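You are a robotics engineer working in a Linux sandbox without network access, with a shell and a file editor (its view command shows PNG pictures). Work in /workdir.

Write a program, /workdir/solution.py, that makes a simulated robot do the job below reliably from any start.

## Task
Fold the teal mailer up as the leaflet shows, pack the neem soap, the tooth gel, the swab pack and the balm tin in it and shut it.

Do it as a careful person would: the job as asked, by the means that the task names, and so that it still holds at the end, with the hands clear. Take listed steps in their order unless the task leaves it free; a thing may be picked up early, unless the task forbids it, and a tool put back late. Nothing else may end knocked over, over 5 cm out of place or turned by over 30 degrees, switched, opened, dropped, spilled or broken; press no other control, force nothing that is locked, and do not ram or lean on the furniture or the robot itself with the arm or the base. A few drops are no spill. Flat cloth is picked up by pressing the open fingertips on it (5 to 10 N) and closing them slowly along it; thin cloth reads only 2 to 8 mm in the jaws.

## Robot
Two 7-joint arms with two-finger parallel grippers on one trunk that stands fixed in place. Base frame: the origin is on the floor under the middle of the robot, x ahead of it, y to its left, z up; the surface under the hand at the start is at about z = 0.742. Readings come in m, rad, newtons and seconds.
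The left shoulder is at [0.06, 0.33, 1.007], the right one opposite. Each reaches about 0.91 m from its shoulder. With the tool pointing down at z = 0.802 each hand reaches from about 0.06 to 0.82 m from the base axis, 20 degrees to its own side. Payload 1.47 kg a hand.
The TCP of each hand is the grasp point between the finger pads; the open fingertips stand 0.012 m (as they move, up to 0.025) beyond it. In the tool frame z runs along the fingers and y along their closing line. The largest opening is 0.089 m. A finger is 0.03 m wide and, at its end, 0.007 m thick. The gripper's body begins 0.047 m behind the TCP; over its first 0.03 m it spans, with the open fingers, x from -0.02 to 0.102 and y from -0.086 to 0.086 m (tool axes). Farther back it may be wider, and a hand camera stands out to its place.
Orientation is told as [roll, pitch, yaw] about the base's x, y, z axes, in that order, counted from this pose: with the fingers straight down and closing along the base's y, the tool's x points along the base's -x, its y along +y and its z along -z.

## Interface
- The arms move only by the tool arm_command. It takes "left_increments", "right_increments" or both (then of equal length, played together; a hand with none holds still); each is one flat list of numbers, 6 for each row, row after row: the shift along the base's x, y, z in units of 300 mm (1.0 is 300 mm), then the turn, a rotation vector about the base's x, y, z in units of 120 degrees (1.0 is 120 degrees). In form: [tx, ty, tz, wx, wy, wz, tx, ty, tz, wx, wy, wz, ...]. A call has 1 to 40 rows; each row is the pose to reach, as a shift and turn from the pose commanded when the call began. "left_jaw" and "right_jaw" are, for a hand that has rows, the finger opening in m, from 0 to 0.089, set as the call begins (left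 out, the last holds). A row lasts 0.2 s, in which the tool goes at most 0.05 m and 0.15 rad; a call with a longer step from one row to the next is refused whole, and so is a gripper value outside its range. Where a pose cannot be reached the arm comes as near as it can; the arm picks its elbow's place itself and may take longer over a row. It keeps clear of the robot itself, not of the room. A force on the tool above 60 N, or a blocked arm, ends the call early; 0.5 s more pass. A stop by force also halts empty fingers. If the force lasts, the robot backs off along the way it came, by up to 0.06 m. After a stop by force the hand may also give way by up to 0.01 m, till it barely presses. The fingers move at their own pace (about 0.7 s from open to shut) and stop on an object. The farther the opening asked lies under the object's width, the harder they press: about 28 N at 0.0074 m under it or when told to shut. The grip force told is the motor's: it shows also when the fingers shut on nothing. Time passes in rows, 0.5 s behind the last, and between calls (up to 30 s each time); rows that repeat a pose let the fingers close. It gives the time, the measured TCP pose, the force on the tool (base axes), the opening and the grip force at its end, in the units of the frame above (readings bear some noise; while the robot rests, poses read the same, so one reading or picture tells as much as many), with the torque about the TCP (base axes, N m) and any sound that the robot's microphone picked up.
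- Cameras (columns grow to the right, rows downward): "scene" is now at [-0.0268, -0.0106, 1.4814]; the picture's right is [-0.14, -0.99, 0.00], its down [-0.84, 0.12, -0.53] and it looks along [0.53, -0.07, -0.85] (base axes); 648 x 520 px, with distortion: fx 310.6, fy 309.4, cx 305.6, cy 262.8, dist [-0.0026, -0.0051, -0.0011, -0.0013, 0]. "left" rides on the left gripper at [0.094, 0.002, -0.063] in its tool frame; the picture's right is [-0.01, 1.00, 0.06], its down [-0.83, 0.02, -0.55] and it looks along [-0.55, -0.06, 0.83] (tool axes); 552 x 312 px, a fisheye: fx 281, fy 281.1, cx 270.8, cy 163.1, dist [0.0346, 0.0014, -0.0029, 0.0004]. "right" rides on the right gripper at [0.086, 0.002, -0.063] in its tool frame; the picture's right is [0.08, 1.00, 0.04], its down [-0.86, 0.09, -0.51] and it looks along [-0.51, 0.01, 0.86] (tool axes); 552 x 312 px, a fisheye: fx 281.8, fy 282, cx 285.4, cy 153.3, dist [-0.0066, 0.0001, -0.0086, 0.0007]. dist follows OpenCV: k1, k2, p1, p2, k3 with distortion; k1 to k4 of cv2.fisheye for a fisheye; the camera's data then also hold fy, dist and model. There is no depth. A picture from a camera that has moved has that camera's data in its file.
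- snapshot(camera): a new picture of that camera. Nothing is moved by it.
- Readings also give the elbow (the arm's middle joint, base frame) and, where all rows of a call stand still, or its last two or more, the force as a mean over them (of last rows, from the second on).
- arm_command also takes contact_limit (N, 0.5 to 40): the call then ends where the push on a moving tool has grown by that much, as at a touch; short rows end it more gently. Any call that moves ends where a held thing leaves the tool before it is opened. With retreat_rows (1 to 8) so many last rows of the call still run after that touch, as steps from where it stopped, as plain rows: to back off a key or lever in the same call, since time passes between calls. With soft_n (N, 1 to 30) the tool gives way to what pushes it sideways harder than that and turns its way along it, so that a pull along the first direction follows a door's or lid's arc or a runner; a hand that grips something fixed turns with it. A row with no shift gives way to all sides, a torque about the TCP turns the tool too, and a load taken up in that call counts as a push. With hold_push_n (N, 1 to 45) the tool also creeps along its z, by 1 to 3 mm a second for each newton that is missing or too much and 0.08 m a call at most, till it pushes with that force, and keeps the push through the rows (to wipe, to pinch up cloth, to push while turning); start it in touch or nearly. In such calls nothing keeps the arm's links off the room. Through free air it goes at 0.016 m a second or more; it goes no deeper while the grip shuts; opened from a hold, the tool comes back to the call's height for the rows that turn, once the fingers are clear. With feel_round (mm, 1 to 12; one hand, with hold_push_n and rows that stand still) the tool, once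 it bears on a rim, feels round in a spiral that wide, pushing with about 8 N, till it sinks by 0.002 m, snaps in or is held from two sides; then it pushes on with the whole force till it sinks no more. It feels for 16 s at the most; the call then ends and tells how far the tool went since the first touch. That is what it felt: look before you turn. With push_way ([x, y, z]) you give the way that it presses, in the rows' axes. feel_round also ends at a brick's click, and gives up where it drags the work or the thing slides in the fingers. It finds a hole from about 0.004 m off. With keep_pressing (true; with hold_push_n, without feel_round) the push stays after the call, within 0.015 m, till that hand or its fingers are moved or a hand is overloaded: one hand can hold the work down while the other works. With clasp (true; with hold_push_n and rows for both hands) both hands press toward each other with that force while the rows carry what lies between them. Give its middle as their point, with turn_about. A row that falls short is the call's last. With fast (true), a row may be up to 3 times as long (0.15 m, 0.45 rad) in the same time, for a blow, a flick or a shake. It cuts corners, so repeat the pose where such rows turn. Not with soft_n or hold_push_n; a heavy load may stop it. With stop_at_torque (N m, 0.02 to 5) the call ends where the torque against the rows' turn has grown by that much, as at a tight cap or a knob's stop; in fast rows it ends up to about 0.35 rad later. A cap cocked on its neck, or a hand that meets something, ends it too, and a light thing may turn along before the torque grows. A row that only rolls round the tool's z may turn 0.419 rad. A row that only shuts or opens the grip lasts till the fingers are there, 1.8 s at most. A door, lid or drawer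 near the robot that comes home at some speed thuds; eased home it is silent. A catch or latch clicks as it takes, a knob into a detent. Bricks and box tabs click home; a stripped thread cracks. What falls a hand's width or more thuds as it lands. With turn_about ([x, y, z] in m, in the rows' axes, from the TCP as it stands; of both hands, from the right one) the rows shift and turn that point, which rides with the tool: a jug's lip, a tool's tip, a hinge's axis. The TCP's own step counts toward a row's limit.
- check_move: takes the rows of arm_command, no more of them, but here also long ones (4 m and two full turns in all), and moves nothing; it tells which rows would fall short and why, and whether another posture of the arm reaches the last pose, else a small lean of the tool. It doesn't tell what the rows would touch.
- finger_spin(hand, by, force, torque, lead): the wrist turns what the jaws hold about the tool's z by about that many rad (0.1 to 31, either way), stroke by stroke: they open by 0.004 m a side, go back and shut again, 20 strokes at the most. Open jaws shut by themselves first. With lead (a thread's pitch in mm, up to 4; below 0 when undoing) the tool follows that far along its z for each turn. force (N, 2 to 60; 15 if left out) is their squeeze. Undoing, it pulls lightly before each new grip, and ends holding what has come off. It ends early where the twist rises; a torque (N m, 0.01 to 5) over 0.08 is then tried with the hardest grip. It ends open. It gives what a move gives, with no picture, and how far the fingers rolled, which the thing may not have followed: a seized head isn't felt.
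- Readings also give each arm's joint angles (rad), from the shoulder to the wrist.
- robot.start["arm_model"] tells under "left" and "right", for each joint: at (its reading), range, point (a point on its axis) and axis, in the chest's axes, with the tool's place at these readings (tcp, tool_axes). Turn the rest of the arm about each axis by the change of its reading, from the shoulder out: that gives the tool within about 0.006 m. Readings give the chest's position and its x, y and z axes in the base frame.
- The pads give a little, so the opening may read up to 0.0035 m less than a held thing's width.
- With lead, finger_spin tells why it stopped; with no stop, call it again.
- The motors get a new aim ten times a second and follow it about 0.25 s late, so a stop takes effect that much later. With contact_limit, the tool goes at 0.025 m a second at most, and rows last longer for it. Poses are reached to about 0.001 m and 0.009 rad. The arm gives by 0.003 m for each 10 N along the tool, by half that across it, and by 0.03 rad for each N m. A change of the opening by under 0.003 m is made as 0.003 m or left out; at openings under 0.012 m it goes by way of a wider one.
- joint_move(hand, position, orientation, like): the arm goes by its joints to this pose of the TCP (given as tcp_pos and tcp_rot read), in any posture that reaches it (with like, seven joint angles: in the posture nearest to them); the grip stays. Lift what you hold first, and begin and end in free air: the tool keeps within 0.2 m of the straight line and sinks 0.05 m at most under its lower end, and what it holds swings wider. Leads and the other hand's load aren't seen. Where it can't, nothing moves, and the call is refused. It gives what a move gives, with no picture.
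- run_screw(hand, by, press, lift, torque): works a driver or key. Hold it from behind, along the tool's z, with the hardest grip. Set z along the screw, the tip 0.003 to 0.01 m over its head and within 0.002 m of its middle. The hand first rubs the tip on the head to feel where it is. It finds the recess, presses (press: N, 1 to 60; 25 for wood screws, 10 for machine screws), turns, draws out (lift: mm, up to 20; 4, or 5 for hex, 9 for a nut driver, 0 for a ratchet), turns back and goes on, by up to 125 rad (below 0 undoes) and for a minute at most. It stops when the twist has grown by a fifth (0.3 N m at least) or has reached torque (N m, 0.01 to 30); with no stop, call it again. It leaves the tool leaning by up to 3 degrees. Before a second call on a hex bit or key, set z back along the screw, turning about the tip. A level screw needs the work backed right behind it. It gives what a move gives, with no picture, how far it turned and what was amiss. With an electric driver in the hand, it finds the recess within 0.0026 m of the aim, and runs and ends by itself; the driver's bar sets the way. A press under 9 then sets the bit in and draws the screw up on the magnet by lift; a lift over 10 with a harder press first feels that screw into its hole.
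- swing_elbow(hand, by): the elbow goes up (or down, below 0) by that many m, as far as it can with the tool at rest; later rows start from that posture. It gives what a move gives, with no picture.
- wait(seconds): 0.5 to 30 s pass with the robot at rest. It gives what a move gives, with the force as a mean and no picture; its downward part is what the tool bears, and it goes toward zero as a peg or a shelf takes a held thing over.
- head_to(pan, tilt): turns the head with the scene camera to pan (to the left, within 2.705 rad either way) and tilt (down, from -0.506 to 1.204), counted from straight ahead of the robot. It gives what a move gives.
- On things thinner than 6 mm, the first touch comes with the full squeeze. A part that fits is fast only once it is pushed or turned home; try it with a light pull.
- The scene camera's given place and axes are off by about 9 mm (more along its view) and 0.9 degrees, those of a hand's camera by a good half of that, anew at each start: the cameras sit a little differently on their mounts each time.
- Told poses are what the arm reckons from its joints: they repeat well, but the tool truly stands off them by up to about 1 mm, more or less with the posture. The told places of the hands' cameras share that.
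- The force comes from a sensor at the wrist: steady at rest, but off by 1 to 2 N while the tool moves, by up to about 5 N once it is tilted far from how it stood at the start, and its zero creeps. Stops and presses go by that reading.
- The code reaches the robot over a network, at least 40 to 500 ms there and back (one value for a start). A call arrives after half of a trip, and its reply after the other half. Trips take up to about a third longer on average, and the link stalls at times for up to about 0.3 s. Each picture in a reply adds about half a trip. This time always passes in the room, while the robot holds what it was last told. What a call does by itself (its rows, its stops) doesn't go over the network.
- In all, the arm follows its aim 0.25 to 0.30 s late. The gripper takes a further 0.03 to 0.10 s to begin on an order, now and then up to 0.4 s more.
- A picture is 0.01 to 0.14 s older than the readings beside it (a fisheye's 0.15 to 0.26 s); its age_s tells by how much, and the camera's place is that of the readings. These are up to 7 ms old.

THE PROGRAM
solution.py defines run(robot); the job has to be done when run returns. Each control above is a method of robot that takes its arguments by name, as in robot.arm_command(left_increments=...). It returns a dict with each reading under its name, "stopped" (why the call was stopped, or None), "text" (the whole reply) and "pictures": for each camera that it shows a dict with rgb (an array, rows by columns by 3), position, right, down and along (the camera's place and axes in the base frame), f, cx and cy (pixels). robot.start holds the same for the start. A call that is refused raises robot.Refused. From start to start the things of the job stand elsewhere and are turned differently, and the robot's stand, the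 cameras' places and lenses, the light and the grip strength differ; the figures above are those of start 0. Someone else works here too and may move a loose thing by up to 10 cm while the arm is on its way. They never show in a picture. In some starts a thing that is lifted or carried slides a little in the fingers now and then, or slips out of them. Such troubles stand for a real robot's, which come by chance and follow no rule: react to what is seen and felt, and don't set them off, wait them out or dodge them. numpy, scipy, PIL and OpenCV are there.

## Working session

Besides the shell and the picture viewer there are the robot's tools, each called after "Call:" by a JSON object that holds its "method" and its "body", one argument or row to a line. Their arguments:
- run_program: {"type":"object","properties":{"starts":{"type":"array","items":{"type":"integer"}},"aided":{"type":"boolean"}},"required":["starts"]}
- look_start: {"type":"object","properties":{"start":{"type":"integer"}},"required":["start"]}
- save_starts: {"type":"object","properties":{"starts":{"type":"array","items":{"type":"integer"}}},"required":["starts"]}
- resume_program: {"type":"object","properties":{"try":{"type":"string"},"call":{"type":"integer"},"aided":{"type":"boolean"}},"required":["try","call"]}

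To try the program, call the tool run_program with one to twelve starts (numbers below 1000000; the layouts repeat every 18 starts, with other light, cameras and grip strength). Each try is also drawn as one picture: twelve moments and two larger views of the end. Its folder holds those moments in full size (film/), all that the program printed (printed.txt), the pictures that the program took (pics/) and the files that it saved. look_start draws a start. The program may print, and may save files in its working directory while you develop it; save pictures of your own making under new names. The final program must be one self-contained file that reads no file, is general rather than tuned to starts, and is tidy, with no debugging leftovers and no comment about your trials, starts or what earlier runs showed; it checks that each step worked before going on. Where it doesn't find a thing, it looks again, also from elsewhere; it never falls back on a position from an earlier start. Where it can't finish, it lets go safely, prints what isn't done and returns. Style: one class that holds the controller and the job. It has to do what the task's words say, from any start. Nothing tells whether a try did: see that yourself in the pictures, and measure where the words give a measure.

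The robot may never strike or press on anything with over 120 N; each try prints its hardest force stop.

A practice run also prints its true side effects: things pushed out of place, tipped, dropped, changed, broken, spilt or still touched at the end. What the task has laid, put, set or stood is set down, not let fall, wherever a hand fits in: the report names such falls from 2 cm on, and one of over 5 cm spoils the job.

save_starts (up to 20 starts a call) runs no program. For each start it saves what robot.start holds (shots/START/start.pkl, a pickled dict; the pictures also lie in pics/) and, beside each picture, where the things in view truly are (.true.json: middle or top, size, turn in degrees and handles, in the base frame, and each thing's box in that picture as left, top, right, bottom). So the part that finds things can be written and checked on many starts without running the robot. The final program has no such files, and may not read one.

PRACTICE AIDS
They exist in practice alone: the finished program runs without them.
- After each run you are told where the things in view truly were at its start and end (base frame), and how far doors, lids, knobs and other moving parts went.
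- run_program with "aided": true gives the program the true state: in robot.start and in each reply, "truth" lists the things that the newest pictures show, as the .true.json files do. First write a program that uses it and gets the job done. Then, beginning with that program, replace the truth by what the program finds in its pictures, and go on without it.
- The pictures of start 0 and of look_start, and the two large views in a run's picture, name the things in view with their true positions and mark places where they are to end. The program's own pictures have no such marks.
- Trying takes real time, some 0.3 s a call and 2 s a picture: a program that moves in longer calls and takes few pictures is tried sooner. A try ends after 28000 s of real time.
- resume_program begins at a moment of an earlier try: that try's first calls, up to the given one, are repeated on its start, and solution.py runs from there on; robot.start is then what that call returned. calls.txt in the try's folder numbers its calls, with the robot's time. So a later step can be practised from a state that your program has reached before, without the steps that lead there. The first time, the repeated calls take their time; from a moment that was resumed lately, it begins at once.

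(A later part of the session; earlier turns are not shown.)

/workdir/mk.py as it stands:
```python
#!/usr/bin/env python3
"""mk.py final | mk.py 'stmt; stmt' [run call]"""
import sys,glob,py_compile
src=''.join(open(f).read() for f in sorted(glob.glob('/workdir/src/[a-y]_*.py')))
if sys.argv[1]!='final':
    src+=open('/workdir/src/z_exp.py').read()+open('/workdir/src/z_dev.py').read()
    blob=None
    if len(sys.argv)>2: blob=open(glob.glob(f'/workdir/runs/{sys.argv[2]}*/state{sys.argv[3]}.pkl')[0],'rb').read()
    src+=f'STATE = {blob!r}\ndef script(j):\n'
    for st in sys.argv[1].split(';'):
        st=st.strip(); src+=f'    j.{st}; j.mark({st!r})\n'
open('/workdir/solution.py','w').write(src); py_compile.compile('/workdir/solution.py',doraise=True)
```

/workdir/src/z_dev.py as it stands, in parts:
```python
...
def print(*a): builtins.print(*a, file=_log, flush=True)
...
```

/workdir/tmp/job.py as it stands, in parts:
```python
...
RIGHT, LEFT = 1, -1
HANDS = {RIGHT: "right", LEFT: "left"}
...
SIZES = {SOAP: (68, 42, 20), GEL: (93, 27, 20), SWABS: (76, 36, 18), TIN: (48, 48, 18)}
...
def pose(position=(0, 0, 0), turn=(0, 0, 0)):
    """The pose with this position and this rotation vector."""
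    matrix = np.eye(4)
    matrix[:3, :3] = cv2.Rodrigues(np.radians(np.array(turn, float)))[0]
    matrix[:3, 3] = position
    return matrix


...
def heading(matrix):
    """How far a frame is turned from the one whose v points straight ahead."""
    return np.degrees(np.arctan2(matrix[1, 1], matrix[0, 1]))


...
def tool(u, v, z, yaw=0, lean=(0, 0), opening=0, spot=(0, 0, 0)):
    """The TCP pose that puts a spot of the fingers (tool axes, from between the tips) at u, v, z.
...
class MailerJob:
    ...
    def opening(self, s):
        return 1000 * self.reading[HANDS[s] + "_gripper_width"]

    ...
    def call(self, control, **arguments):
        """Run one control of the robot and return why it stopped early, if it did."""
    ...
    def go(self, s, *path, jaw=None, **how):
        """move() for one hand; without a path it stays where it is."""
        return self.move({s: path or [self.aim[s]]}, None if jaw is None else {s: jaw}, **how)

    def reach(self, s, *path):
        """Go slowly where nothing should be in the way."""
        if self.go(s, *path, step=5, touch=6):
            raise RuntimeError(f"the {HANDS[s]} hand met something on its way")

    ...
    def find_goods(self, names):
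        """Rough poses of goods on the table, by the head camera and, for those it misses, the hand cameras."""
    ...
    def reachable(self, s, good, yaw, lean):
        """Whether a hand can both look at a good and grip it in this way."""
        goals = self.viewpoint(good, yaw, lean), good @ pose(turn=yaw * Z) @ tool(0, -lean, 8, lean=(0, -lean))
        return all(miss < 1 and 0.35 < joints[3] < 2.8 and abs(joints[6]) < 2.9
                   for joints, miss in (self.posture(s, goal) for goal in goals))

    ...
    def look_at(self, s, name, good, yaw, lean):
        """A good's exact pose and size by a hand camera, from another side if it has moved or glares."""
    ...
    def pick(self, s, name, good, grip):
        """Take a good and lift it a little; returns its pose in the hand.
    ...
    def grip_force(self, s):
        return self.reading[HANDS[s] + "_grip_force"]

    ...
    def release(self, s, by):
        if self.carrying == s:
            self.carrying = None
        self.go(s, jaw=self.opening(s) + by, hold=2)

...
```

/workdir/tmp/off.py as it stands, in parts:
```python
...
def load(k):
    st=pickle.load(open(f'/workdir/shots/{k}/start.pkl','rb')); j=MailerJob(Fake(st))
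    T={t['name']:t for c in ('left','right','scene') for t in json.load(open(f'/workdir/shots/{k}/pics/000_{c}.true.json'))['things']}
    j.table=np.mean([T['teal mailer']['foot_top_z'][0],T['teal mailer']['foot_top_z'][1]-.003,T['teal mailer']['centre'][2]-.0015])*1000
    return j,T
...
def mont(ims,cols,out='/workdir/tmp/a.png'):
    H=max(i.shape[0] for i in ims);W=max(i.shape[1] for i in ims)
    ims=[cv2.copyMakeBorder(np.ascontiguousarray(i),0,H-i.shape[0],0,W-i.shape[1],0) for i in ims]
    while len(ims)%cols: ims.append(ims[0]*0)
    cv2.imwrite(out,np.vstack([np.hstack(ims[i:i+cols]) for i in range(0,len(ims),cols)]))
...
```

```bash
cd /workdir && cat src/z_exp.py; cat src/h_pack.py src/y_job.py; ls runs | grep -E "^06[2-5]"; grep -h -A14 -m1 "crush" runs/065_*/log.txt | cut -c1-140 | head -40
```

```text
class Exp:
    def crush(self, s, seq, hold=2):
        for w in seq:
            self.go(s, jaw=w, hold=hold)
            print(f'>> cmd {w} open {self.opening(s):.2f} force {self.reading[HANDS[s] + "_grip_force"]:.2f} t {self.reading["clock"]:.1f}', 'crack' in self.reading['text'])
    def resync(self, n):
        self.n = n; self.aim = {s: pose(-self.sag[s] * Z) @ self.measured(s) for s in HANDS}
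    def pause(self, n=3):
        for _ in range(n): self.call("wait", seconds=10)
    def displace(self, k):
        r = np.random.default_rng(int(self.table * 1000) + k); a = r.uniform(0, 360); b = self.bench()
        d = 60 * cos_sin(a)
        if b[0, 3] + d[1] < self.edge(0) + 60: d[1] = -d[1]
        g = b @ pose((*d, 0), r.uniform(-12, 12) * Z); print('DISPLACE', d, heading(g))
        self.bench = lambda: g
        self.take_front(LEFT); self.leave_front(LEFT); del self.bench; self.box = b

    # ------------------------------------------------------------------ packing

    def berth(self, name):
        """Where a good's middle is set down, and the last bit of its way there, which ends at the walls."""
        length, width, _ = self.sizes[name]
        side = INSIDE_U - FINGER_SHANK - length / 2
        return np.array({SWABS: [(side + 2, INSIDE_V + 3 - width / 2, BOARD), (8, 11, 0)],
                         SOAP: [(-side - 1, INSIDE_V - 7 - self.sizes[SWABS][1], BOARD), (-8, 0, 0)],
                         TIN: [(side - 3, 2 - self.sizes[SWABS][1] / 2, BOARD), (4, 0, 0)],
                         GEL: [(-4 - self.sizes[TIN][0] / 2, FINGER_SHANK - INSIDE_V + width / 2, BOARD), (0, -5, 0)]}[name])

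    def check_hold(self, s, name, held):
        """Make sure that the good has neither dropped nor slid far; returns its pose in the hand."""
        expected = self.measured(s) @ held
        seen, _, share = self.fit_good(self.snap(HANDS[s]), name, expected, (3, 3, 3, 5, 5, 2, 0))
        shift, turn = between(expected, seen)
        if self.grip_force(s) < 0.5 or share < 0.3 or np.linalg.norm(shift) > 10 or np.linalg.norm(turn) > 20:
            raise RuntimeError(f"the {name} has slipped")
        slide = shift @ self.measured(s)[:3, 0]
        return pose((slide - np.clip(slide, -4, 4)) * U) @ held

    def ways_to_take(self, s, name, goods):
        """The poses, all alike by symmetry, in which a good can be gripped for packing; the handiest first."""
        yaw, lean = s * GRIPS[name][0], GRIPS[name][1]
        handiest = -s * (20 if self.in_mailer(goods[name]) else 115)
        ways = [goods[name] @ pose(turn=turn * Z) for turn in range(0, 360, 30 if name == TIN else 180)
                if self.room_for_fingers(name, goods, turn + yaw) > 3]
        return sorted((way for way in ways if self.reachable(s, way, yaw, lean)),
                      key=lambda way: abs((heading(way) + yaw - handiest + 180) % 360 - 180))

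    def stow(self, s, name, good):
        """Carry a good to its berth; the hand ends above the mailer."""
        held = self.pick(s, name, good, (s * GRIPS[name][0], *GRIPS[name][1:]))
        place, last_bit = self.berth(name)

        def bearing(position, turn=0):
            return self.box @ pose(position, turn * Z) @ np.linalg.inv(held)

        way_back, height = [self.aim[s]], (self.aim[s] @ held)[2, 3] - self.table
        try:
            self.go(s, bearing((230 * s, -20, height), -45 * s * (name != GEL)), step=25, hold=2)
            self.locate()
            held = self.check_hold(s, name, held)
            way_back[:0] = bearing(place - last_bit + 62 * Z), pose(35 * Z) @ self.aim[s]
            self.go(s, *way_back[1::-1], step=20)
            self.reach(s, bearing(place - last_bit + 25 * Z))
            self.go(s, bearing(place + 25 * Z), step=4, hold=1)
            self.go(s, bearing(place), step=2.5, touch=3)
        except RuntimeError:
            self.go(s, *way_back, step=20)
            raise
        self.release(s, 5)
        self.go(s, pose(75 * Z) @ self.aim[s], step=12)

    def spread(self, s, place, start, end):
        """Push a good along by opening the jaws between it and a wall, which keeps the mailer from sliding."""
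        self.go(s, place(85, start), jaw=start, hold=1)
        self.reach(s, place(12, start))
        for opening in end - np.array([8, 0, 10]):
            self.go(s, place(11, opening), jaw=opening, hold=2)
        self.go(s, place(85, end - 10), step=20)

    def push_swabs_aside(self, s):
        """Push the swabs out of the soap's half, but leave room for the lid's wing between them and their wall."""
        # The finger that let the swabs go has shown where that wall is.
        wall = apply(np.linalg.inv(self.box), self.fingertips(s))[0] + self.opening(s) / 2 + FINGER_SHANK
        self.box = self.shifted(self.box, u=wall - INSIDE_U - 3, v=3)
        gap = INSIDE_U + min(78 - self.sizes[SWABS][0], 2)
        self.spread(s, lambda z, opening: self.at(gap / 2 - INSIDE_U, 23, z, lean=(0, -22), opening=opening), gap - 55, gap - 30)

    def push_soap_back(self, s):
        """The soap was set down short of the back wall, so that the fingers kept clear of the swabs."""
        u, v, _ = self.berth(SOAP)[0] - self.sizes[SOAP] * V / 2
        self.spread(s, lambda z, opening: self.at(u, (v - INSIDE_V + 0.7 * opening) / 2, z, yaw=-90 * s, opening=opening),
                    0, 2 * INSIDE_V - self.sizes[SOAP][1] - 30)

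    def contents(self, s):
        """Look into the mailer from above; returns the poses of the goods that lie in it."""
        self.go(s, self.at(10 * s, -20, 190), jaw=0)
        self.go(s, self.at(10 * s, -10, 190, yaw=-90 * s, lean=(15 * s, 0)), hold=3)
        shot, inside = self.snap(HANDS[s]), {}
        self.box = self.fit_mailer([shot], self.box, self.angles)[0]
        for name, good in self.spot_goods(shot, SIZES, BOARD).items():
            good, size, _ = self.fit_good(shot, name, good, (6, 6, 0, 0, 0, 10, 0))
            local = np.linalg.inv(self.box) @ good
            extent = abs(local[:2, 3]) + (size[:2] if name == TIN else abs(local[:2, :3]) @ size) / 2
            if np.all(extent < (INSIDE_U + 6, INSIDE_V + 8)):
                inside[name] = good
        self.withdraw(s)
        return inside

    def pack(self, name):
        """Put a good in its berth.  One that has slipped into the mailer is taken again if the fingers fit round it."""
        goods = self.find_goods(list(GRIPS)[list(GRIPS).index(name):])
        self.locate()
        s = LEFT if goods[name][1, 3] > self.box[1, 3] else RIGHT
        if self.in_mailer(goods[name]):
            goods.update(self.contents(s))
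        ways = self.ways_to_take(s, name, goods)
        if ways:
            self.stow(s, name, ways[0])
            if name == SWABS:
                self.push_swabs_aside(s)
            if name == SOAP:
                self.push_soap_back(s)
        elif not self.in_mailer(goods[name]):
            self.park(name, goods)
            raise RuntimeError(f"the {name} lay awkwardly")
        if name not in self.contents(s) and name not in self.contents(-s):
            raise RuntimeError(f"the {name} is not in the mailer")

    # ------------------------------------------------------------------ the job

    def let_go(self):
        """Set down what is carried, open the jaws and draw both hands clear."""
        for s in HANDS:
            if self.fingertips(s)[2] > self.table + 220:
                continue
            try:
                if self.carrying == s:
                    self.go(s, pose((self.table - self.fingertips(s)[2]) * Z) @ self.aim[s], step=4, touch=3)
                self.release(s, 14)
                backed = self.aim[s] @ pose(-90 * Z)
                self.go(s, backed, pose(40 * Z) @ backed, step=15)
            except RuntimeError as trouble:
                self.carrying = None
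                print(f"while letting go: {trouble}")
        self.stand_back()

    def attempt(self, step, *arguments):
        """Run a step; if it goes wrong, let go and try it again."""
        for tries_left in range(TRIES - 1, -1, -1):
            try:
                return step(*arguments)
            except RuntimeError as trouble:
                self.let_go()
                if not tries_left:
                    raise
                print(f"{trouble}; trying again")

    def plan(self):
        """The steps of the job: what each achieves, its method and its arguments."""
        return [("finding the mailer", self.survey),
                ("folding the front wall", self.fold_front),
                ("lifting the lid", self.lift_lid),
                ("folding the back wall", self.fold_back),
                *((f"folding the {HANDS[s]} ears", self.fold_ears, s) for s in (RIGHT, LEFT)),
                *((f"locking the {HANDS[s]} wall", self.fold_side, s) for s in (LEFT, RIGHT)),
                *((f"packing the {name}", self.pack, name) for name in GRIPS),
                ("folding the tuck flap", self.fold_flap),
                *((f"folding the {HANDS[s]} wing", self.fold_wing, s) for s in (RIGHT, LEFT)),
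                ("shutting the lid", self.shut_lid),
                ("taking the hands away", self.stand_back)]

    def run(self):
        steps = self.plan()
        try:
            while steps:
                self.attempt(*steps[0][1:])
                del steps[0]
            print("The mailer is folded, packed and shut.")
        except RuntimeError as trouble:
            print(f"Stopped: {trouble}.  Not done: {', '.join(step[0] for step in steps)}.")


def run(robot):
    MailerJob(robot).run()
062_start3
063_start3
064_start3
065_start3
44 crush:1382 arm_c R[265.0,-123.4,8.0]F[0,0,0]w24g6 
>> cmd 23 open 24.50 force 5.50 t 74.9 False
45 crush:1382 arm_c R[265.0,-123.4,8.3]F[0,0,0]w32g0 
>> cmd 32 open 32.00 force 0.10 t 76.6 False
46 crush:1382 arm_c R[265.0,-123.4,8.0]F[0,0,0]w24g4 
>> cmd 23 open 24.50 force 3.80 t 78.2 False
47 crush:1382 arm_c R[265.0,-123.4,8.3]F[0,0,0]w32g0 
>> cmd 32 open 32.40 force 0.00 t 79.8 False
48 crush:1382 arm_c R[265.0,-123.4,8.0]F[0,0,0]w24g3 
>> cmd 23.4 open 24.50 force 3.20 t 81.5 False
49 crush:1382 arm_c R[265.0,-123.4,8.3]F[0,0,0]w32g0 
>> cmd 32 open 32.40 force 0.00 t 83.2 False
50 crush:1382 arm_c R[265.0,-123.4,8.0]F[0,0,0]w25g3 
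>> cmd 23.4 open 24.80 force 3.00 t 84.8 False
51 crush:1382 arm_c R[265.0,-123.4,8.3]F[0,0,0]w32g0 
```

```bash
cd /workdir && G=1 ./lx 074_start219 318 392 200
```

```text
318 roll_side R[94,-7,8]F[-2,0,3]w9g16 Riw=109
319 roll_side R[94,-6,8]F[2,-3,14]w9g16 
320 fold_side R[94,-7,6]w24 Riw=101 Rwt=78
321 fold_side R[95,-8,64]w24 
322 fold_side R[95,-8,60]w0g21 
323 fold_side R[92,-5,53]F[4,-6,24]w0g19 M[-2,3,1]y1t0 Riw=89 Row=91 Rwt=91 heard: click, click
324 fold_side R[230,-0,120]w0g21 
325 leave_front L[-30,-53,33]w22 
326 leave_front L[-229,0,118]w22 
327 inspect joint R[230,0,119]w0g20 
328 inspect joint L[-229,0,119]w22 
329 inspect L[-241,0,124]w89 R[241,0,124]w88 
  locate 332 [470.5  -0] -0.2 err [-0.5 -0] -0.2 [90, 90, 90, 90] 
## fold_side 1 call 332 t=771
The mailer is folded, packed and shut.
## part(6,8) call 332 t=771
DISPLACE [-50.3 -32] -1.7344980704027222
333 take_front joint L[-236,-0,130]w89 
334 take_front L[-229,0,119]w22 
  locate 335 [470.5  -0] -0.0 81/80 err [-0.5 -0] -0.0 [90] 
336 take_front L[-29,-53,69]w22 
337 take_front L[-29,-52,35]w22 
338 take_front L[-29,-52,35]w3g22 
  locate 339 [470.5  -2. ] 0.4 62/62 err [ 0.5 -2. ] 0.4 [90] 
340 take_front L[-31,-51,35]F[0,0,3]w3g23 
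341 leave_front L[-31,-52,35]w22 
342 leave_front L[-229,-0,119]w22 
## displace(2) call 342 t=796
343 find_goods joint R[400,-130,247]w88 M[-53,-32,1]y-2t0 
344 find_goods joint L[-400,-130,235]w22 
  locate 346 [436.4  52] -2.2 9/80 err [-1.6 -0] -0.2 [90] 
347 look_at joint L[-278,158,82]w22 
348 look_at L[-278,161,95]w89 
  good 349 swab pack err [-0.9 -0.5 -0] 0.4 t0 size err [ 0.3 -0.   0. ] share 0.96
350 pick L[-278,145,35]w89 
351 pick L[-278,145,10]w89 
352 squeeze L[-278,145,9]w86 
353 squeeze L[-278,145,10]w89 
354 squeeze L[-278,145,9]w85 
355 squeeze L[-278,145,10]w88 
356 squeeze L[-278,145,8]w84 
357 squeeze L[-278,145,9]w87 
358 squeeze L[-278,145,8]w83 
359 squeeze L[-278,145,9]w86 
360 squeeze L[-278,145,8]w82 
361 squeeze L[-278,145,8]w85 
362 squeeze L[-278,145,7]w82g2 
363 pick L[-278,145,37]w82g1 
364 stow L[-224,-25,37]w82g2 M[17,-58,1]y37t0 
  locate 365 [377.2  35] 34.9 12/86 err [-0.8 -1] -0.1 [90] 
  good 366 swab pack err [-0.7 -0.2 -1] 0.8 t0 size err [ 0.  -0.2  0. ] share 0.64
367 stow L[29,15,72]w82g2 M[116,-91,1]y8t0 
368 stow L[30,15,48]w82g2 M[123,-98,2]y8t0  STOP force on the tool changed 
369 stow L[-114,342,37]w82g1 M[114,-89,1]y1t0 
LETGO the left hand met something on its way ['pack:1252', 'stow:1197', 'reach:218']
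370 let_go L[-115,341,6]w82g1  STOP force on the tool changed
371 release L[-114,342,9]w88 
372 let_go L[-97,363,136]w88 
373 let_go joint L[-320,177,247]w88 
the left hand met something on its way; trying again
  locate 376 [377.2  35] 34.9 err [  8.2 144] -1.1 [90] 
LETGO the mailer does not look as it should ['pack:1246', 'locate:1589', 'locate:655']
the mailer does not look as it should; trying again
  locate 379 [377.2  35] 34.9 err [  8.2 144] -1.1 [90] 
LETGO the mailer does not look as it should ['pack:1246', 'locate:1589', 'locate:655']
the mailer does not look as it should; trying again
  locate 382 [377.2  35] 34.9 err [  8.2 144] -1.1 [90] 
LETGO the mailer does not look as it should ['pack:1246', 'locate:1589', 'locate:655']
the mailer does not look as it should; trying again
  locate 385 [377.2  35] 34.9 err [  8.2 144] -1.1 [90] 
LETGO the mailer does not look as it should ['pack:1246', 'locate:1589', 'locate:655']
## pack swab pack call 385 t=867
Stopped: the mailer does not look as it should.  Not done: packing the swab pack, packing the neem soap, packing the balm tin, packing the tooth gel, folding the tuck flap, folding the right wing, fol
## part(8,15) call 385 t=867
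DISPLACE [58.5 13] 6.417385484894652
386 take_front joint L[-238,-0,129]w88 NEARl1.3|-1.4|-0.6|3.1|2.3|-0.8|-2.7 
387 take_front L[-230,-0,119]w22 NEARl1.3|-1.4|-0.6|3.1|2.3|-0.8|-2.7 
  locate 389 [377.2  35] 34.9 err [  8.2 144] -1.1 [90] 
FAILED the mailer does not look as it should ['  File "solution.py", line 963, in take_front', '    ~~~~~~~~~~~^^', '    try: return super().locate(*a, **k)', '  File "solution.py", line 655, in locat
## end call 389 t=885
```

```bash
cd /workdir && ls runs/074_start219/ runs/074_start219/film | tail -50; awk '/^[0-9]+ /{n=$1} n>=362&&n<=370' runs/074_start219/log.txt | cut -c1-220; sed -n 362,370p runs/074_start219/calls.txt; cat tmp/off.py
```

```text
s332_left.pkl
s335_scene.pkl
s339_scene.pkl
s345_scene.pkl
s346_scene.pkl
s349_left.pkl
s365_scene.pkl
s366_left.pkl
s374_scene.pkl
s375_scene.pkl
s376_scene.pkl
s377_scene.pkl
s378_scene.pkl
s379_scene.pkl
s380_scene.pkl
s381_scene.pkl
s382_scene.pkl
s383_scene.pkl
s384_scene.pkl
s385_scene.pkl
s388_scene.pkl
s389_scene.pkl
solution.py
state122.pkl
state147.pkl
state177.pkl
state187.pkl
state211.pkl
state235.pkl
state245.pkl
state291.pkl
state33.pkl
state332.pkl
state342.pkl
state385.pkl
state389.pkl

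runs/074_start219/film:
00_0s.png
01_75s.png
02_173s.png
03_344s.png
04_473s.png
05_578s.png
06_772s.png
07_802s.png
08_869s.png
09_873s.png
10_877s.png
11_887s.png
362 squeeze:764 arm_c L[-278.8,145.1,7.8]F[0,0,0]w82g2 
363 pick:750 arm_c L[-278.6,145.0,37.6]F[0,0,0]w82g1 
364 stow:1192 arm_c L[-224.8,-25.0,37.6]F[0,0,0]w82g2 M[17,-58,1]y37t0 
  locate 365 [377.2  35.3] 34.9 12/86 err [-0.8 -1.7] -0.1 [90] M[-1,2,1]y0t0 
  good 366 swab pack err [-0.7 -0.2 -1.5] 0.8 t0 size err [ 0.  -0.2  0. ] share 0.64
367 stow:1196 arm_c L[29.6,15.8,72.8]F[0,0,0]w82g2 M[116,-91,1]y8t0 
368 stow:1197 arm_c L[30.0,15.5,48.1]F[0,1,0]w82g2 M[123,-98,2]y8t0  stopped in row 8 (left hand): the force on the tool changed 
369 stow:1201 arm_c L[-114.3,342.8,37.1]F[0,0,0]w82g1 M[114,-89,1]y1t0 
LETGO the left hand met something on its way ['pack:1252', 'stow:1197', 'reach:218']
370 let_go:1439 arm_c L[-115.1,341.9,6.8]F[0,0,0]w82g1  stopped in row 10 (left hand): the force on the tool changed
362 832.0 s arm_command
363 833.8 s arm_command
364 838.9 s arm_command
365 839.4 s snapshot
366 840.5 s snapshot
367 844.9 s arm_command
368 847.5 s arm_command
369 855.1 s arm_command
370 858.2 s arm_command
import glob,pickle,json,os,time,sys
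import numpy as np, cv2
np.set_printoptions(precision=2,suppress=True,linewidth=200)
src=''.join(open(f).read() for f in sorted(glob.glob('/workdir/src/[a-y]_*.py')))
open('/workdir/tmp/job.py','w').write(src)
sys.path.insert(0,'/workdir/tmp')
from job import *
class Fake:
    def __init__(s,st): s.start=st; s.pics=st.get('pictures')
    def snapshot(s,camera): return {'pictures':s.pics}
def load(k):
    st=pickle.load(open(f'/workdir/shots/{k}/start.pkl','rb')); j=MailerJob(Fake(st))
    T={t['name']:t for c in ('left','right','scene') for t in json.load(open(f'/workdir/shots/{k}/pics/000_{c}.true.json'))['things']}
    j.table=np.mean([T['teal mailer']['foot_top_z'][0],T['teal mailer']['foot_top_z'][1]-.003,T['teal mailer']['centre'][2]-.0015])*1000
    return j,T
STARTS=sorted(map(int,os.listdir('/workdir/shots')))
def draw(j,shot,sc=2,extra=()):
    im=cv2.resize((np.clip(shot['rgb'],0,1)**0.8*255).astype(np.uint8),None,fx=sc,fy=sc,interpolation=cv2.INTER_CUBIC)
    _,o,n=j.trace_mailer(shot,lambda x:(j.panel_poses(j.box,j.angles),j.mounts),None)
    for p in o(None): cv2.circle(im,tuple(np.round((p+.5)*sc-.5).astype(int).tolist()),1,(255,0,0),-1)
    for P in extra:
        for p in P: cv2.circle(im,tuple(np.round((p+.5)*sc-.5).astype(int).tolist()),1,(255,0,255),-1)
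    return im[::-1,::-1,::-1] if shot['name']!='scene' else im[...,::-1]
def mont(ims,cols,out='/workdir/tmp/a.png'):
    H=max(i.shape[0] for i in ims);W=max(i.shape[1] for i in ims)
    ims=[cv2.copyMakeBorder(np.ascontiguousarray(i),0,H-i.shape[0],0,W-i.shape[1],0) for i in ims]
    while len(ims)%cols: ims.append(ims[0]*0)
    cv2.imwrite(out,np.vstack([np.hstack(ims[i:i+cols]) for i in range(0,len(ims),cols)]))
def snapshot(path):
    d=pickle.load(open(glob.glob('/workdir/runs/'+path)[0],'rb')); j=MailerJob.__new__(MailerJob); j.__dict__.update(d['state'])
    j.robot=Fake({'pictures':{d['name']:d['pic']}}); return j,j.snap(d['name']),d['truth']
def crop(j,shot,im,sc,r=90):
    c=(j.project(shot,j.camera(shot),apply(j.box,(0,0,70)))*sc).astype(int)
    return im[max(c[1]-r*sc*3//4,0):c[1]+r*sc*3//4,max(c[0]-r*sc,0):c[0]+r*sc]
```

```bash
cd /workdir/tmp && python3 -c "
from off import *
ims=[]
for n in ('s346_scene','s365_scene','s374_scene'):
    d=pickle.load(open(f'/workdir/runs/074_start219/{n}.pkl','rb')); ims.append(cv2.resize(d['pic']['rgb'][130:420,100:480,::-1],None,fx=1.3,fy=1.3))
    print([(t['name'],t.get('centre'),t.get('yaw')) for t in d['truth'] if 'now' not in t])
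d=pickle.load(open('/workdir/runs/074_start219/s366_left.pkl','rb')); ims.append(d['pic']['rgb'][...,::-1])
mont(ims,2)
"
```

```text
[('teal mailer', [0.438, 0.053, 0.734], -92.0), ('neem soap', [0.418, -0.388, 0.742], 142.0), ('teal mailer inside', None, -92.0), ('tooth gel', [0.524, -0.33, 0.743], 39.0), ('swab pack', [0.586, 0.326, 0.742], -96.0), ('balm tin', [0.431, 0.344, 0.742], 116.0)]
[('teal mailer', [0.378, 0.037, 0.734], -55.0), ('neem soap', [0.418, -0.388, 0.742], 142.0), ('teal mailer inside', None, -55.0), ('tooth gel', [0.524, -0.33, 0.743], 39.0), ('swab pack', [0.424, 0.282, 0.772], 133.0), ('balm tin', [0.431, 0.344, 0.742], 116.0)]
[('teal mailer', [0.369, -0.109, 0.734], -54.0), ('neem soap', [0.418, -0.388, 0.742], 142.0), ('teal mailer inside', None, -54.0), ('tooth gel', [0.524, -0.33, 0.743], 39.0), ('swab pack', [0.586, 0.326, 0.742], -95.0), ('balm tin', [0.431, 0.344, 0.742], 116.0)]
```

View /workdir/tmp/a.png

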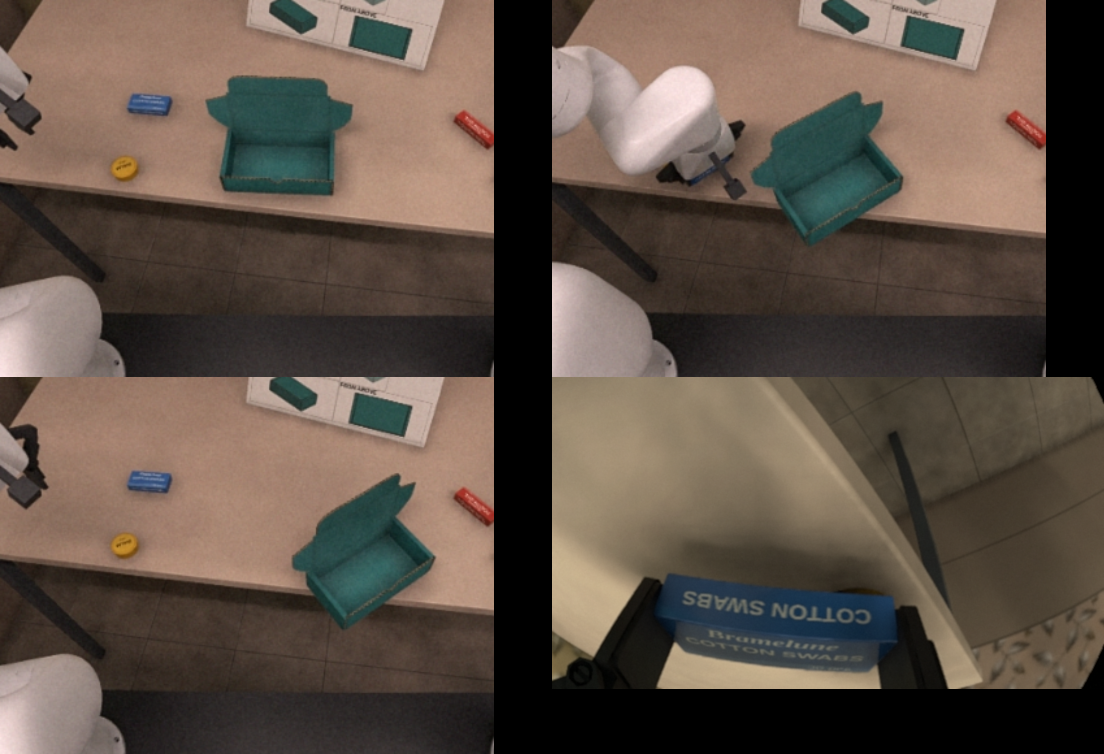

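```bash
cd /workdir && cat src/d_survey.py src/f_slide.py
```

```text
    def find_edge(self, shot):
        """The table's near edge: the straight line along which the picture turns from dark to bright."""
        bright = self.from_above(shot, 0).sum(axis=2)
        x, y = np.meshgrid(np.arange(190.0, 600.0), np.arange(-400.0, 400.0, 8), indexing="ij")
        lines = []
        for slope in np.arange(-0.45, 0.45, 0.01):
            cells = (np.stack([y, x + slope * y], -1) - GRID[0, 0, 1::-1]) / CELL
            strips = self.sample(bright, cells)
            rise = np.median(strips[6:] - strips[:-6], axis=1)
            lines.append((rise.max(), slope, rise))
        strongest, slope, rise = max(lines, key=lambda line: line[0])
        if strongest < 0.03:
            raise RuntimeError("the table's edge was not found")
        # The table's side shows as a second step just short of the top's own edge.
        steps = [k for k in range(rise.argmax(), min(rise.argmax() + 22, len(rise) - 1))
                 if rise[k] >= max(rise[k - 1], rise[k + 1], 0.25 * strongest)]
        return np.poly1d([slope, x[steps[-1] + 3, 0]])

    def masks(self, image, name):
        """Two guesses at a good's pixels: its colour, and all that joins this and is not table, such as glare."""
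        beige = np.array([*image[self.coloured(image, BEIGE) > 0][::50], TABLE_TINT])
        table = np.median(beige[beige.sum(axis=1) >= np.median(beige.sum(axis=1))], axis=0)
        light = image.sum(axis=2, keepdims=True) / table.sum() + 0.001
        # Balanced on the table, warm colours keep clear of it; blue is told from the teal better as it is.
        balanced = image if name == SWABS else image * TABLE_TINT / table
        own = cv2.medianBlur(self.coloured(balanced * (light > 0.16), COLOURS[name]), 3)
        labels = cv2.connectedComponents(own | (np.linalg.norm(image / light - table, axis=2) > 0.06 * table.sum()))[1]
        return own, own | cv2.erode(np.isin(labels, labels[own > 0]).astype(np.uint8), None)

    def spot_goods(self, shot, names, floor=0.0):
        """Rough poses (u along the length, origin under the middle) of the named goods that a picture shows."""
        view, inward = self.from_above(shot, floor + 13), GRID[..., 0] - self.edge(GRID[..., 1])
        goods = {}
        for name in names:
            length, width, _ = self.sizes[name]
            masks, matches = self.masks(view, name) * ((inward > -30) & (inward < 560)), []
            for mask in masks:
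                for operation, size in ((cv2.MORPH_CLOSE, 5), (cv2.MORPH_OPEN, 3), (cv2.MORPH_CLOSE, 15)):
                    mask = cv2.morphologyEx(mask, operation, cv2.getStructuringElement(cv2.MORPH_ELLIPSE, (size, size)))
                for contour in cv2.findContours(mask, cv2.RETR_EXTERNAL, cv2.CHAIN_APPROX_SIMPLE)[0]:
                    middle, sides, turn = cv2.minAreaRect((contour[:, 0, ::-1] * CELL + GRID[0, 0, :2]).astype(np.float32))
                    misfit = abs(max(sides) - length) + abs(min(sides) - width)
                    # Grain tints dark parts of the robot too, but only sparsely.
                    colour = np.sum(masks[0] & cv2.fillPoly(0 * mask, [contour], 1)) * CELL ** 2 / (length * width)
                    if misfit < 0.5 * (length + width) and colour > (0.5 if shot["name"] == "scene" else 0.03):
                        matches.append((misfit - 50 * min(colour, 1),
                                        pose((*middle, self.table + floor), (turn + 90 * (sides[1] > sides[0])) * Z)))
            if matches:
                goods[name] = min(matches, key=lambda match: match[0])[1]
        return goods

    def fit_good(self, shot, name, good, spread):
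        """Refine a good's pose and size; spread gives the freedom of shift, turn and scale (percent).

        An eighth parameter takes up how far blur widens the good in the picture.
        """
        if name == TIN:
            rim = cos_sin(np.arange(0, 360, 15)).T / 2
        else:
            rim = np.array([(1, 1), (-1, 1), (-1, -1), (1, -1)]) / 2
        corners = np.array([(*corner, z) for corner in rim for z in (0, 1)])

        def unpack(x):
            return good @ pose(x[:3], x[3:6]), self.sizes[name] * (1 + x[6] / 100 * (U + V))

        def pixels(x):
            placed, size = unpack(x)
            return self.project(shot, self.camera(shot), apply(placed, corners * size))

        def silhouette(mask):
            near, image = np.zeros((2, *mask.shape), np.uint8)
            cv2.fillConvexPoly(near, cv2.convexHull(pixels(np.zeros(7)).astype(np.int32)), 1)
            blob = cv2.findNonZero(cv2.morphologyEx(cv2.dilate(near, np.ones((41, 41))) * mask, cv2.MORPH_OPEN, None))
            if blob is not None:
                cv2.fillConvexPoly(image, cv2.convexHull(blob), 1)
            return cv2.GaussianBlur(image.astype(np.float32), (0, 0), 1)

        def trace(image, x):
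            points = pixels(x)
            hull = cv2.convexHull(points.astype(np.float32), returnPoints=False)[:, 0]
            marks, normals = [], []
            for a, b in zip(hull, np.roll(hull, -1)):
                count = 1 + int(np.linalg.norm(points[b] - points[a]) / 4)
                marks += [corners[a] + (corners[b] - corners[a]) * (k + 0.5) / count for k in range(count)]
                normals += [unit(points[b] - points[a])[::-1] * (1, -1)] * count

            def outline_at(values):
                placed, size = unpack(values)
                return self.project(shot, self.camera(shot), apply(placed, marks * size)) + values[7] * np.array(normals)

            yield image, outline_at, np.array(normals)

        best, share = max((self.fit(partial(trace, silhouette(mask)), np.zeros(8), np.add((*spread, 1), 0.01), (16, 12, 8, 5, 3, 3))
                           for mask in self.masks(shot["rgb"], name)), key=lambda fit: fit[1])
        return (*unpack(best), share)

    # ------------------------------------------------------------------ survey

    def look_for_blank(self):
        """Turn the head until it sees the flat blank, and return its rough pose."""
        for pan in (0, 0.3, -0.3):
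            self.call("head_to", pan=pan, tilt=1.0)
            shot = self.snap("scene")
            box = self.search_mailer(shot)
            if self.coloured(self.from_above(shot, 0), TEAL)[self.footprint(box) > 0].mean() > 0.7:
                return box
        raise RuntimeError("the flat mailer was not found")

    def survey(self):
        """Find the table's height by touch, then the errors of the cameras and the table's edge."""
        self.stand_back()
        self.box = self.look_for_blank()
        middle, heights, shots = apply(self.box, HUB), {}, []
        for s in HANDS:
            way = (SHOULDERS[s] - middle) * (1, 1, 0)

            def over(toward, height, yaw):
                return pose(middle + toward * unit(way) + height * Z, -s * yaw * Z) @ DOWN

            self.swing(s, over(60, 100, 40))
            self.go(s, over(60, 50, 40), jaw=0, step=15, hold=1)
            if not self.go(s, over(60, 0, 40), step=2.5, touch=4):
                raise RuntimeError("the table was not felt")
            heights[s] = self.fingertips(s)[2] + self.sag[s] - BOARD
            self.go(s, over(60, 120, 40), jaw=OPEN)
            nearer = max(40, np.linalg.norm(way) - 520)
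            for view in (over(nearer, 210, 10), over(nearer + 60, 130, 90), over(nearer, 210, 175)):
                self.swing(s, view)
                self.go(s, hold=1)
                shots.append(self.snap(HANDS[s]))
            self.stand_back(s)
        shots.append(self.snap("scene"))
        if np.linalg.norm(between(self.search_mailer(shots[-1]), self.box)[0]) > 8 or np.ptp([*heights.values()]) > 2.5:
            raise RuntimeError("the blank moved while it was measured")
        self.table = np.mean([*heights.values()])
        self.sag = {s: heights[s] - self.table for s in HANDS}
        self.aim = {s: pose(-self.sag[s] * Z) @ self.measured(s) for s in HANDS}
        self.box = self.search_mailer(shots[0])
        self.calibrate(shots)
        self.edge = self.find_edge(shots[-1])

    def locate(self, *states, hands=()):
        """Measure where the mailer is and which of some states (crease angles) it is in."""
        loose = [wall for wall in ("front", "back") if self.angles[wall] % 90]
        for _ in range(2):
            shots = [self.snap(name) for name in ("scene", *(HANDS[s] for s in hands))]

            def best(start, guesses, *others):
                fits = [self.fit_mailer(shots, start, guess) for guess in guesses]
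                return min([*fits, *others], key=lambda fit: self.misfit(shots, *fit))

            expected = [{**self.angles, **state} for state in states or [{}]]
            found, anywhere = best(self.box, expected), self.search_mailer(shots[0])
            if max(map(np.linalg.norm, between(found[0], anywhere))) > 5:
                found = best(anywhere, expected, found)
            for wall in loose:
                if found[2] < 0.6:  # this wall may have been knocked
                    found = best(anywhere, [{**found[1], wall: angle} for angle in (55, 70, 85, 95)], found)
            box, angles, share = found
            if share > 0.45:
                if hands:  # their cameras are nearer, so the head camera learns from them
                    alone = self.fit_mailer(shots[:1], box, angles)[0]
                    self.mounts["scene"][:3] += np.clip((box - alone)[:3, 3], -1, 1) @ shots[0]["pose"][:3, :3]
                self.box = box
                measured = "back", *(loose if hands else ()), *(states[0] if states else ())
                self.angles.update({name: angles[name] for name in measured})
                return
        raise RuntimeError("the mailer does not look as it should")

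    def confirm_place(self):
        """Once a hand is on the mailer, make sure that nobody moved it meanwhile."""
        expected = self.box
        self.locate()
        shift, turn = between(expected, self.box)
        if np.linalg.norm(shift) > 8 or np.linalg.norm(turn) > 4:
            raise RuntimeError("the mailer has moved")

    def inspect(self, *states, view=None):
        """locate() with all three cameras."""
        for s in HANDS:
            self.swing(s, (view or self.lookout)(s))
        self.move({s: [self.aim[s]] for s in HANDS}, dict.fromkeys(HANDS, OPEN), hold=2)
        self.locate(*states, hands=HANDS)
    # ------------------------------------------------------------------ sliding the flat blank

    def upright_frame(self, x, y):
        return pose((x, y, self.table), -90 * Z)

    def brink(self):
        """Where the blank's front wall overhangs the table, so that a finger gets under it."""
        x = self.edge(15) + 64
        return self.upright_frame(x, np.interp(x, (320, 400), (70, 30)))

    def bench(self):
        """Where the mailer stands for the rest of the job: farther out once its lid is off the table."""
        roomy = min(self.edge(0) + 190, 470) if self.angles["back"] > 60 else 405
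        return self.upright_frame(max(roomy, *(self.edge([-150, 150]) + 75)), 0)

    def route(self):
        """Poses by which the flat blank gets to the brink: to the middle, round, then forward; none once it is there."""
        goal, yaw = self.brink(), heading(self.box)
        if self.angles["front"] > 40 or abs(yaw) < 5 and np.all(abs(goal - self.box)[:2, 3] < (11, 20)):
            return []
        stops = [(apply(self.box, HUB), yaw)]
        if abs(yaw) > 6:
            ahead = (max(goal[0, 3], 405) + HUB[1], np.clip(self.edge(0) + 180, 460, 520))
            stops += [((np.interp(abs(turned), (5, 50), ahead), 0, self.table), turned) for turned in (yaw, np.clip(yaw, -50, 50), 0)]
        stops = [np.array([*place, turned]) for place, turned in stops + [(apply(goal, HUB), 0)]]
        steps = [step for a, b in zip(stops, stops[1:])
                 for step in np.linspace(a, b, 1 + int(np.ceil(np.linalg.norm((b - a) * (1, 1, 1, 3.6)) / 8)))[1:]]
        return [pose(step[:3], (step[3] - 90) * Z) @ pose(-HUB) for step in stops[:1] + steps]

    def stroke_length(self, route, corners):
        """How many poses of the route the hands can follow with their fingers in these corners."""
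        only_pushes = min(corners[LEFT][1], corners[RIGHT][1]) > 0
        for count, box in enumerate(route):
            tips = {s: apply(box, (*corners[s], 0)) for s in HANDS}
            for s, tip in tips.items():
                before = apply(route[max(count - 1, 0)], (*corners[s], 0))
                inward, inward_before = tip[0] - self.edge(tip[1]), before[0] - self.edge(before[1])
                if (tips[LEFT][1] - tips[RIGHT][1] < 130 or not 320 < np.linalg.norm((tip - SHOULDERS[s])[:2]) < 690
                        or -25 < inward_before < min(inward - 0.5, -5) or only_pushes and (tip - before) @ box[:3, 1] > 0.5):
                    return count
        return len(route)

    def slide_to_brink(self):
        """Slide and turn the blank with a finger of each hand in an inner corner of its outline."""
        pairs = [{s: (s * 153, 71) for s in HANDS}]
        pairs += [{s: (side * u, v), -s: (-side * 153, -71)} for u, v in ((153, 71), (92, 221)) for side in (1, -1) for s in HANDS]
        for _ in range(10):
            self.stand_back()
            self.locate()
            self.make_room(list(SIZES))
            route = self.route()
            if not route:
                return
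            corners = max(pairs, key=lambda pair: self.stroke_length(route, pair))
            route = route[:self.stroke_length(route, corners)]
            if len(route) < 2:
                break
            midway = heading(route[0] + route[-1])
            yaws = {s: 180 * round((-135 * s - midway) / 180) for s in HANDS}

            def finger(s, box, z, gap=0):
                return box @ tool(*(corners[s] + gap * np.sign(corners[s])), z, yaw=yaws[s])

            for s in HANDS:
                self.swing(s, finger(s, self.box, 90, 4))
            self.move({s: [finger(s, self.box, 15, 4)] for s in HANDS}, dict.fromkeys(HANDS, 0), step=20)
            self.move({s: [finger(s, self.box, -1, 4)] for s in HANDS}, step=4)
            if max(self.fingertips(s)[2] for s in HANDS) < self.table + 1.8:
                self.move({s: [finger(s, box, -1) for box in route] for s in HANDS}, step=8.5, hold=1)
                self.box = route[-1]
            self.move({s: [finger(s, self.box, 15, 3), finger(s, self.box, 90, 4)] for s in HANDS})
        raise RuntimeError("the blank could not be brought to the table's edge")
```

```bash
cd /workdir && G=1 ./lx 074_start12 478 604 190 | grep -vE "squeeze" | head -130
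```

```text
478 let_go R[232,79,149]w84 
479 let_go joint R[344,-125,246]w84 
the right hand met something on its way; trying again
  locate 481 [475.1 -59] -1.6 84/84 err [ 1.1 -1] 0.4 [90] 
482 look_at joint R[241,69,93]w84 
483 look_at R[241,69,94]w88 
  good 484 swab pack err [-6.5 -0.1  0] -0.2 t0 size err [-15.1  -7.5   1. ] share 0.81
485 pick R[256,58,36]w70 
486 pick R[256,59,18]F[0,0,3]w70  STOP force on the tool changed
LETGO the right hand met something on its way ['pack:1252', 'stow:1184', 'pick:747', 'reach:218']
487 release R[255,59,21]w84 
488 let_go R[229,62,147]w84 
489 let_go joint R[344,-125,245]w84 
## pack swab pack call 489 t=1039
Stopped: the right hand met something on its way.  Not done: packing the swab pack, packing the neem soap, packing the balm tin, packing the tooth gel, folding the tuck flap, folding the rig
## part(8,15) call 489 t=1039
DISPLACE [-59.5   7] 2.042244758942522
490 take_front joint L[-229,-0,119]w22 
491 take_front L[-230,-0,119]F[0,2,0]w22 
  locate 492 [475.2 -59] -1.6 84/84 err [ 1.2 -1] 0.4 [90] 
493 take_front L[-30,-52,69]F[0,2,0]w22 
494 take_front L[-30,-52,35]w22 
495 take_front L[-30,-52,35]w3g25 
  locate 496 [476.1 -60] -0.5 59/59 err [ 1.1 -2] 1.5 [90] 
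497 take_front L[-32,-52,35]F[0,1,5]w3g25 
498 leave_front L[-32,-52,35]w22 
499 leave_front L[-229,0,119]F[1,2,0]w22 
## displace(3) call 499 t=1060
500 inspect joint R[239,0,123]w84 M[-62,7,2]y1t0 
501 inspect joint L[-229,0,119]F[1,2,0]w22 
502 inspect L[-241,0,124]F[1,2,0]w89 R[240,0,124]w88 
  locate 505 [477.8  62] 1.1 err [0.8 0] 0.1 [90, 1, 60] 
506 recentre joint R[241,0,125]w88 
507 recentre R[167,0,21]w60 
508 recentre joint L[-240,0,125]F[1,2,0]w89 
509 recentre L[-166,0,21]F[1,2,0]w60 
  locate 510 [477.8  62] 1.3 70/69 err [0.8 0] 0.3 [90] 
511 recentre L[-119,-0,21]F[1,2,0]w60 R[119,-0,21]w60 
512 recentre L[-107,0,21]F[-1,2,0]w60 R[107,0,21]F[2,0,-1]w60 
513 recentre L[-107,0,21]F[-1,2,0]w60g1 R[106,-0,22]F[2,0,-1]w60 
514 recentre L[-233,-0,121]F[1,3,0]w60 R[233,-0,121]w60 
515 inspect L[-241,-0,124]F[1,3,0]w89 R[240,-0,124]w88 
  locate 518 [469.3  -0] 0.1 59/64 err [ 1.3 -0] 0.1 [90, 1] 
519 over_lid R[230,-0,220]w40 
520 over_lid joint R[150,49,220]w40 
  locate 521 [469.2  -0] 0.2 66 err [ 1.2 -0] 0.2 [90] 
522 over_lid R[1,50,220]w40 
523 lower_lid R[0,56,194]F[5,0,25]w42g6 M[0,0,4]y-0t2 
524 lower_lid R[-0,51,159]F[1,0,6]w40 M[-1,28,47]y-0t62 LID=74 Lwg=-14 Riw=85 Rwg=-14 Rwt=95 TUCK=21 STOP held thing left the tool;
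525 lower_lid L[-241,1,124]F[1,2,0]w89 R[-0,50,151]F[0,0,7]w41 M[-1,34,50]y-0t69 LID=82 Lwg=-19 TUCK=24
526 lower_lid R[-0,-49,64]w40 M[1,75,54]y-1t90 LID=44 Lwg=-8 Rwg=-8 TUCK=10
527 lower_lid R[-0,-49,64]w40 
528 lower_lid R[-0,-1,133]w40 
529 lower_lid R[199,-26,177]w40 
530 inspect joint R[230,0,120]w40 
531 inspect joint L[-241,0,124]F[1,2,0]w89 
532 inspect L[-241,0,124]F[1,2,0]w89 R[241,0,124]w89 
  locate 538 [469.2  -0] 0.2 err [-74.8   0] 1.2 [90, 1, 60] 
LETGO the mailer does not look as it should ['shut_lid:1419', 'inspect:670', 'locate:1589', 'locate:655']
539 release R[241,0,124]w89 
540 let_go R[325,0,195]w89 
541 release L[-241,0,124]F[1,2,0]w89 
542 let_go L[-326,0,194]F[1,2,0]w89 
543 let_go joint R[399,-130,248]w89 
544 let_go joint L[-400,-127,247]w89 
the mailer does not look as it should; trying again
545 inspect joint R[241,0,124]w89 
546 inspect joint L[-241,0,124]F[0,2,0]w89 
547 inspect L[-241,-0,124]F[1,2,0]w89 R[241,0,124]w89 
  locate 553 [469.2  -0] 0.2 err [-74.8   0] 1.2 [90, 1, 60] 
LETGO the mailer does not look as it should ['shut_lid:1410', 'inspect:670', 'locate:1589', 'locate:655']
554 release R[241,0,124]w89 
555 let_go R[326,-0,195]w89 
556 release L[-241,-0,124]F[1,2,0]w89 
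557 let_go L[-326,-0,194]F[1,3,0]w89 
558 let_go joint R[399,-130,247]w89 
559 let_go joint L[-400,-127,247]w89 
the mailer does not look as it should; trying again
560 inspect joint R[241,0,124]w89 
561 inspect joint L[-241,0,124]F[1,2,0]w89 
562 inspect L[-241,0,124]F[1,2,0]w89 R[241,-0,124]w89 
  locate 568 [469.2  -0] 0.2 err [-74.8   0] 1.2 [90, 1, 60] 
LETGO the mailer does not look as it should ['shut_lid:1410', 'inspect:670', 'locate:1589', 'locate:655']
569 release R[241,-0,124]w89 
570 let_go R[326,-0,195]w89 
571 release L[-241,0,124]F[1,2,0]w89 
572 let_go L[-326,0,194]F[1,3,0]w89 
573 let_go joint R[399,-130,248]w89 
574 let_go joint L[-400,-127,247]w89 
the mailer does not look as it should; trying again
575 inspect joint R[241,0,124]w89 
576 inspect joint L[-241,0,123]F[1,3,0]w89 
577 inspect L[-241,0,123]F[1,2,0]w89 R[241,0,124]w89 
  locate 583 [469.2  -0] 0.2 err [-74.8   0] 1.2 [90, 1, 60] 
LETGO the mailer does not look as it should ['shut_lid:1410', 'inspect:670', 'locate:1589', 'locate:655']
584 release R[241,0,124]w89 
585 let_go R[326,-0,195]w89 
586 release L[-241,0,123]F[1,2,0]w89 
587 let_go L[-326,0,194]F[1,2,0]w89 
588 let_go joint R[399,-130,248]w89 
589 let_go joint L[-400,-127,247]w89 
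the mailer does not look as it should; trying again
590 inspect joint R[241,1,124]w89 
591 inspect joint L[-241,0,123]F[1,2,0]w89 
592 inspect L[-241,0,123]F[1,2,0]w89 R[241,0,124]w89 
  locate 598 [469.2  -0] 0.2 err [-74.8   0] 1.2 [90, 1, 60] 
LETGO the mailer does not look as it should ['shut_lid:1410', 'inspect:670', 'locate:1589', 'locate:655']
599 release R[241,0,124]w89 
600 let_go R[326,0,195]w89 
601 release L[-241,0,123]F[1,2,0]w89 
602 let_go L[-326,0,194]F[1,3,0]w89 
603 let_go joint R[399,-130,248]w89 
604 let_go joint L[-400,-127,247]w89 
## shut_lid call 604 t=1300
Stopped: the mailer does not look as it should.  Not done: shutting the lid, taking the hands away.
## part(15) call 604 t=1300
## end call 604 t=1300
```

```bash
cd /workdir && cat >> src/z_exp.py <<'E'
    def probe(self, name):
        goods = self.find_goods(list(SIZES)); good = goods[name]; s = LEFT if good[1, 3] > 0 else RIGHT
        yaws = sorted((90, 270), key=lambda yaw: abs((heading(good) + yaw + 90 * s + 180) % 360 - 180))
        grip = next((yaw, lean, 0, 12 - abs(lean) / 8) for lean in (0, 25, -25) for yaw in yaws if self.reachable(s, good, yaw, lean))
        def sq(s, name, width):
            true = [t['size'][1] for t in self.truth if t['name'] == name]
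            print('>> ', name, s, f'width {width:.1f}', true); n = 0
            for jaw in np.arange(width + 2, width - 4, -0.25):
                self.go(s, jaw=jaw + 3.3, hold=1); o = self.opening(s) - jaw - 3.3; t = self.reading['clock']
                self.call('arm_command', **{HANDS[s] + '_increments': [0.0] * 24, HANDS[s] + '_jaw': jaw / 1000})
                print(f'>> {jaw:.2f} back {o:.2f} err {self.opening(s) - jaw:.2f} F {self.grip_force(s):.1f} dt {self.reading["clock"] - t:.1f}', 'CRACK' * ('crack' in self.reading['text']), 'LEFT' * bool(self.reading['stopped']))
                if 'crack' in self.reading['text']: break
            return width
        self.squeeze = sq; lift = self.go
        self.pick(s, name, good, grip) if 0 else None
        yaw, lean, offset, depth = grip
        good, size = self.look_at(s, name, good, yaw, lean); width = size[1]
        grasp = good @ pose(turn=yaw * Z) @ tool(0, -offset, size[2] - depth, lean=(0, -lean), opening=width)
        self.go(s, pose(25 * Z) @ grasp, jaw=width + 14); self.reach(s, grasp); sq(s, name, width)
        self.release(s, 14); self.go(s, pose(90 * Z) @ self.aim[s])
E
./mk.py 'survey(); probe(GEL); probe(SWABS)'
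```

```text
(no output)
```

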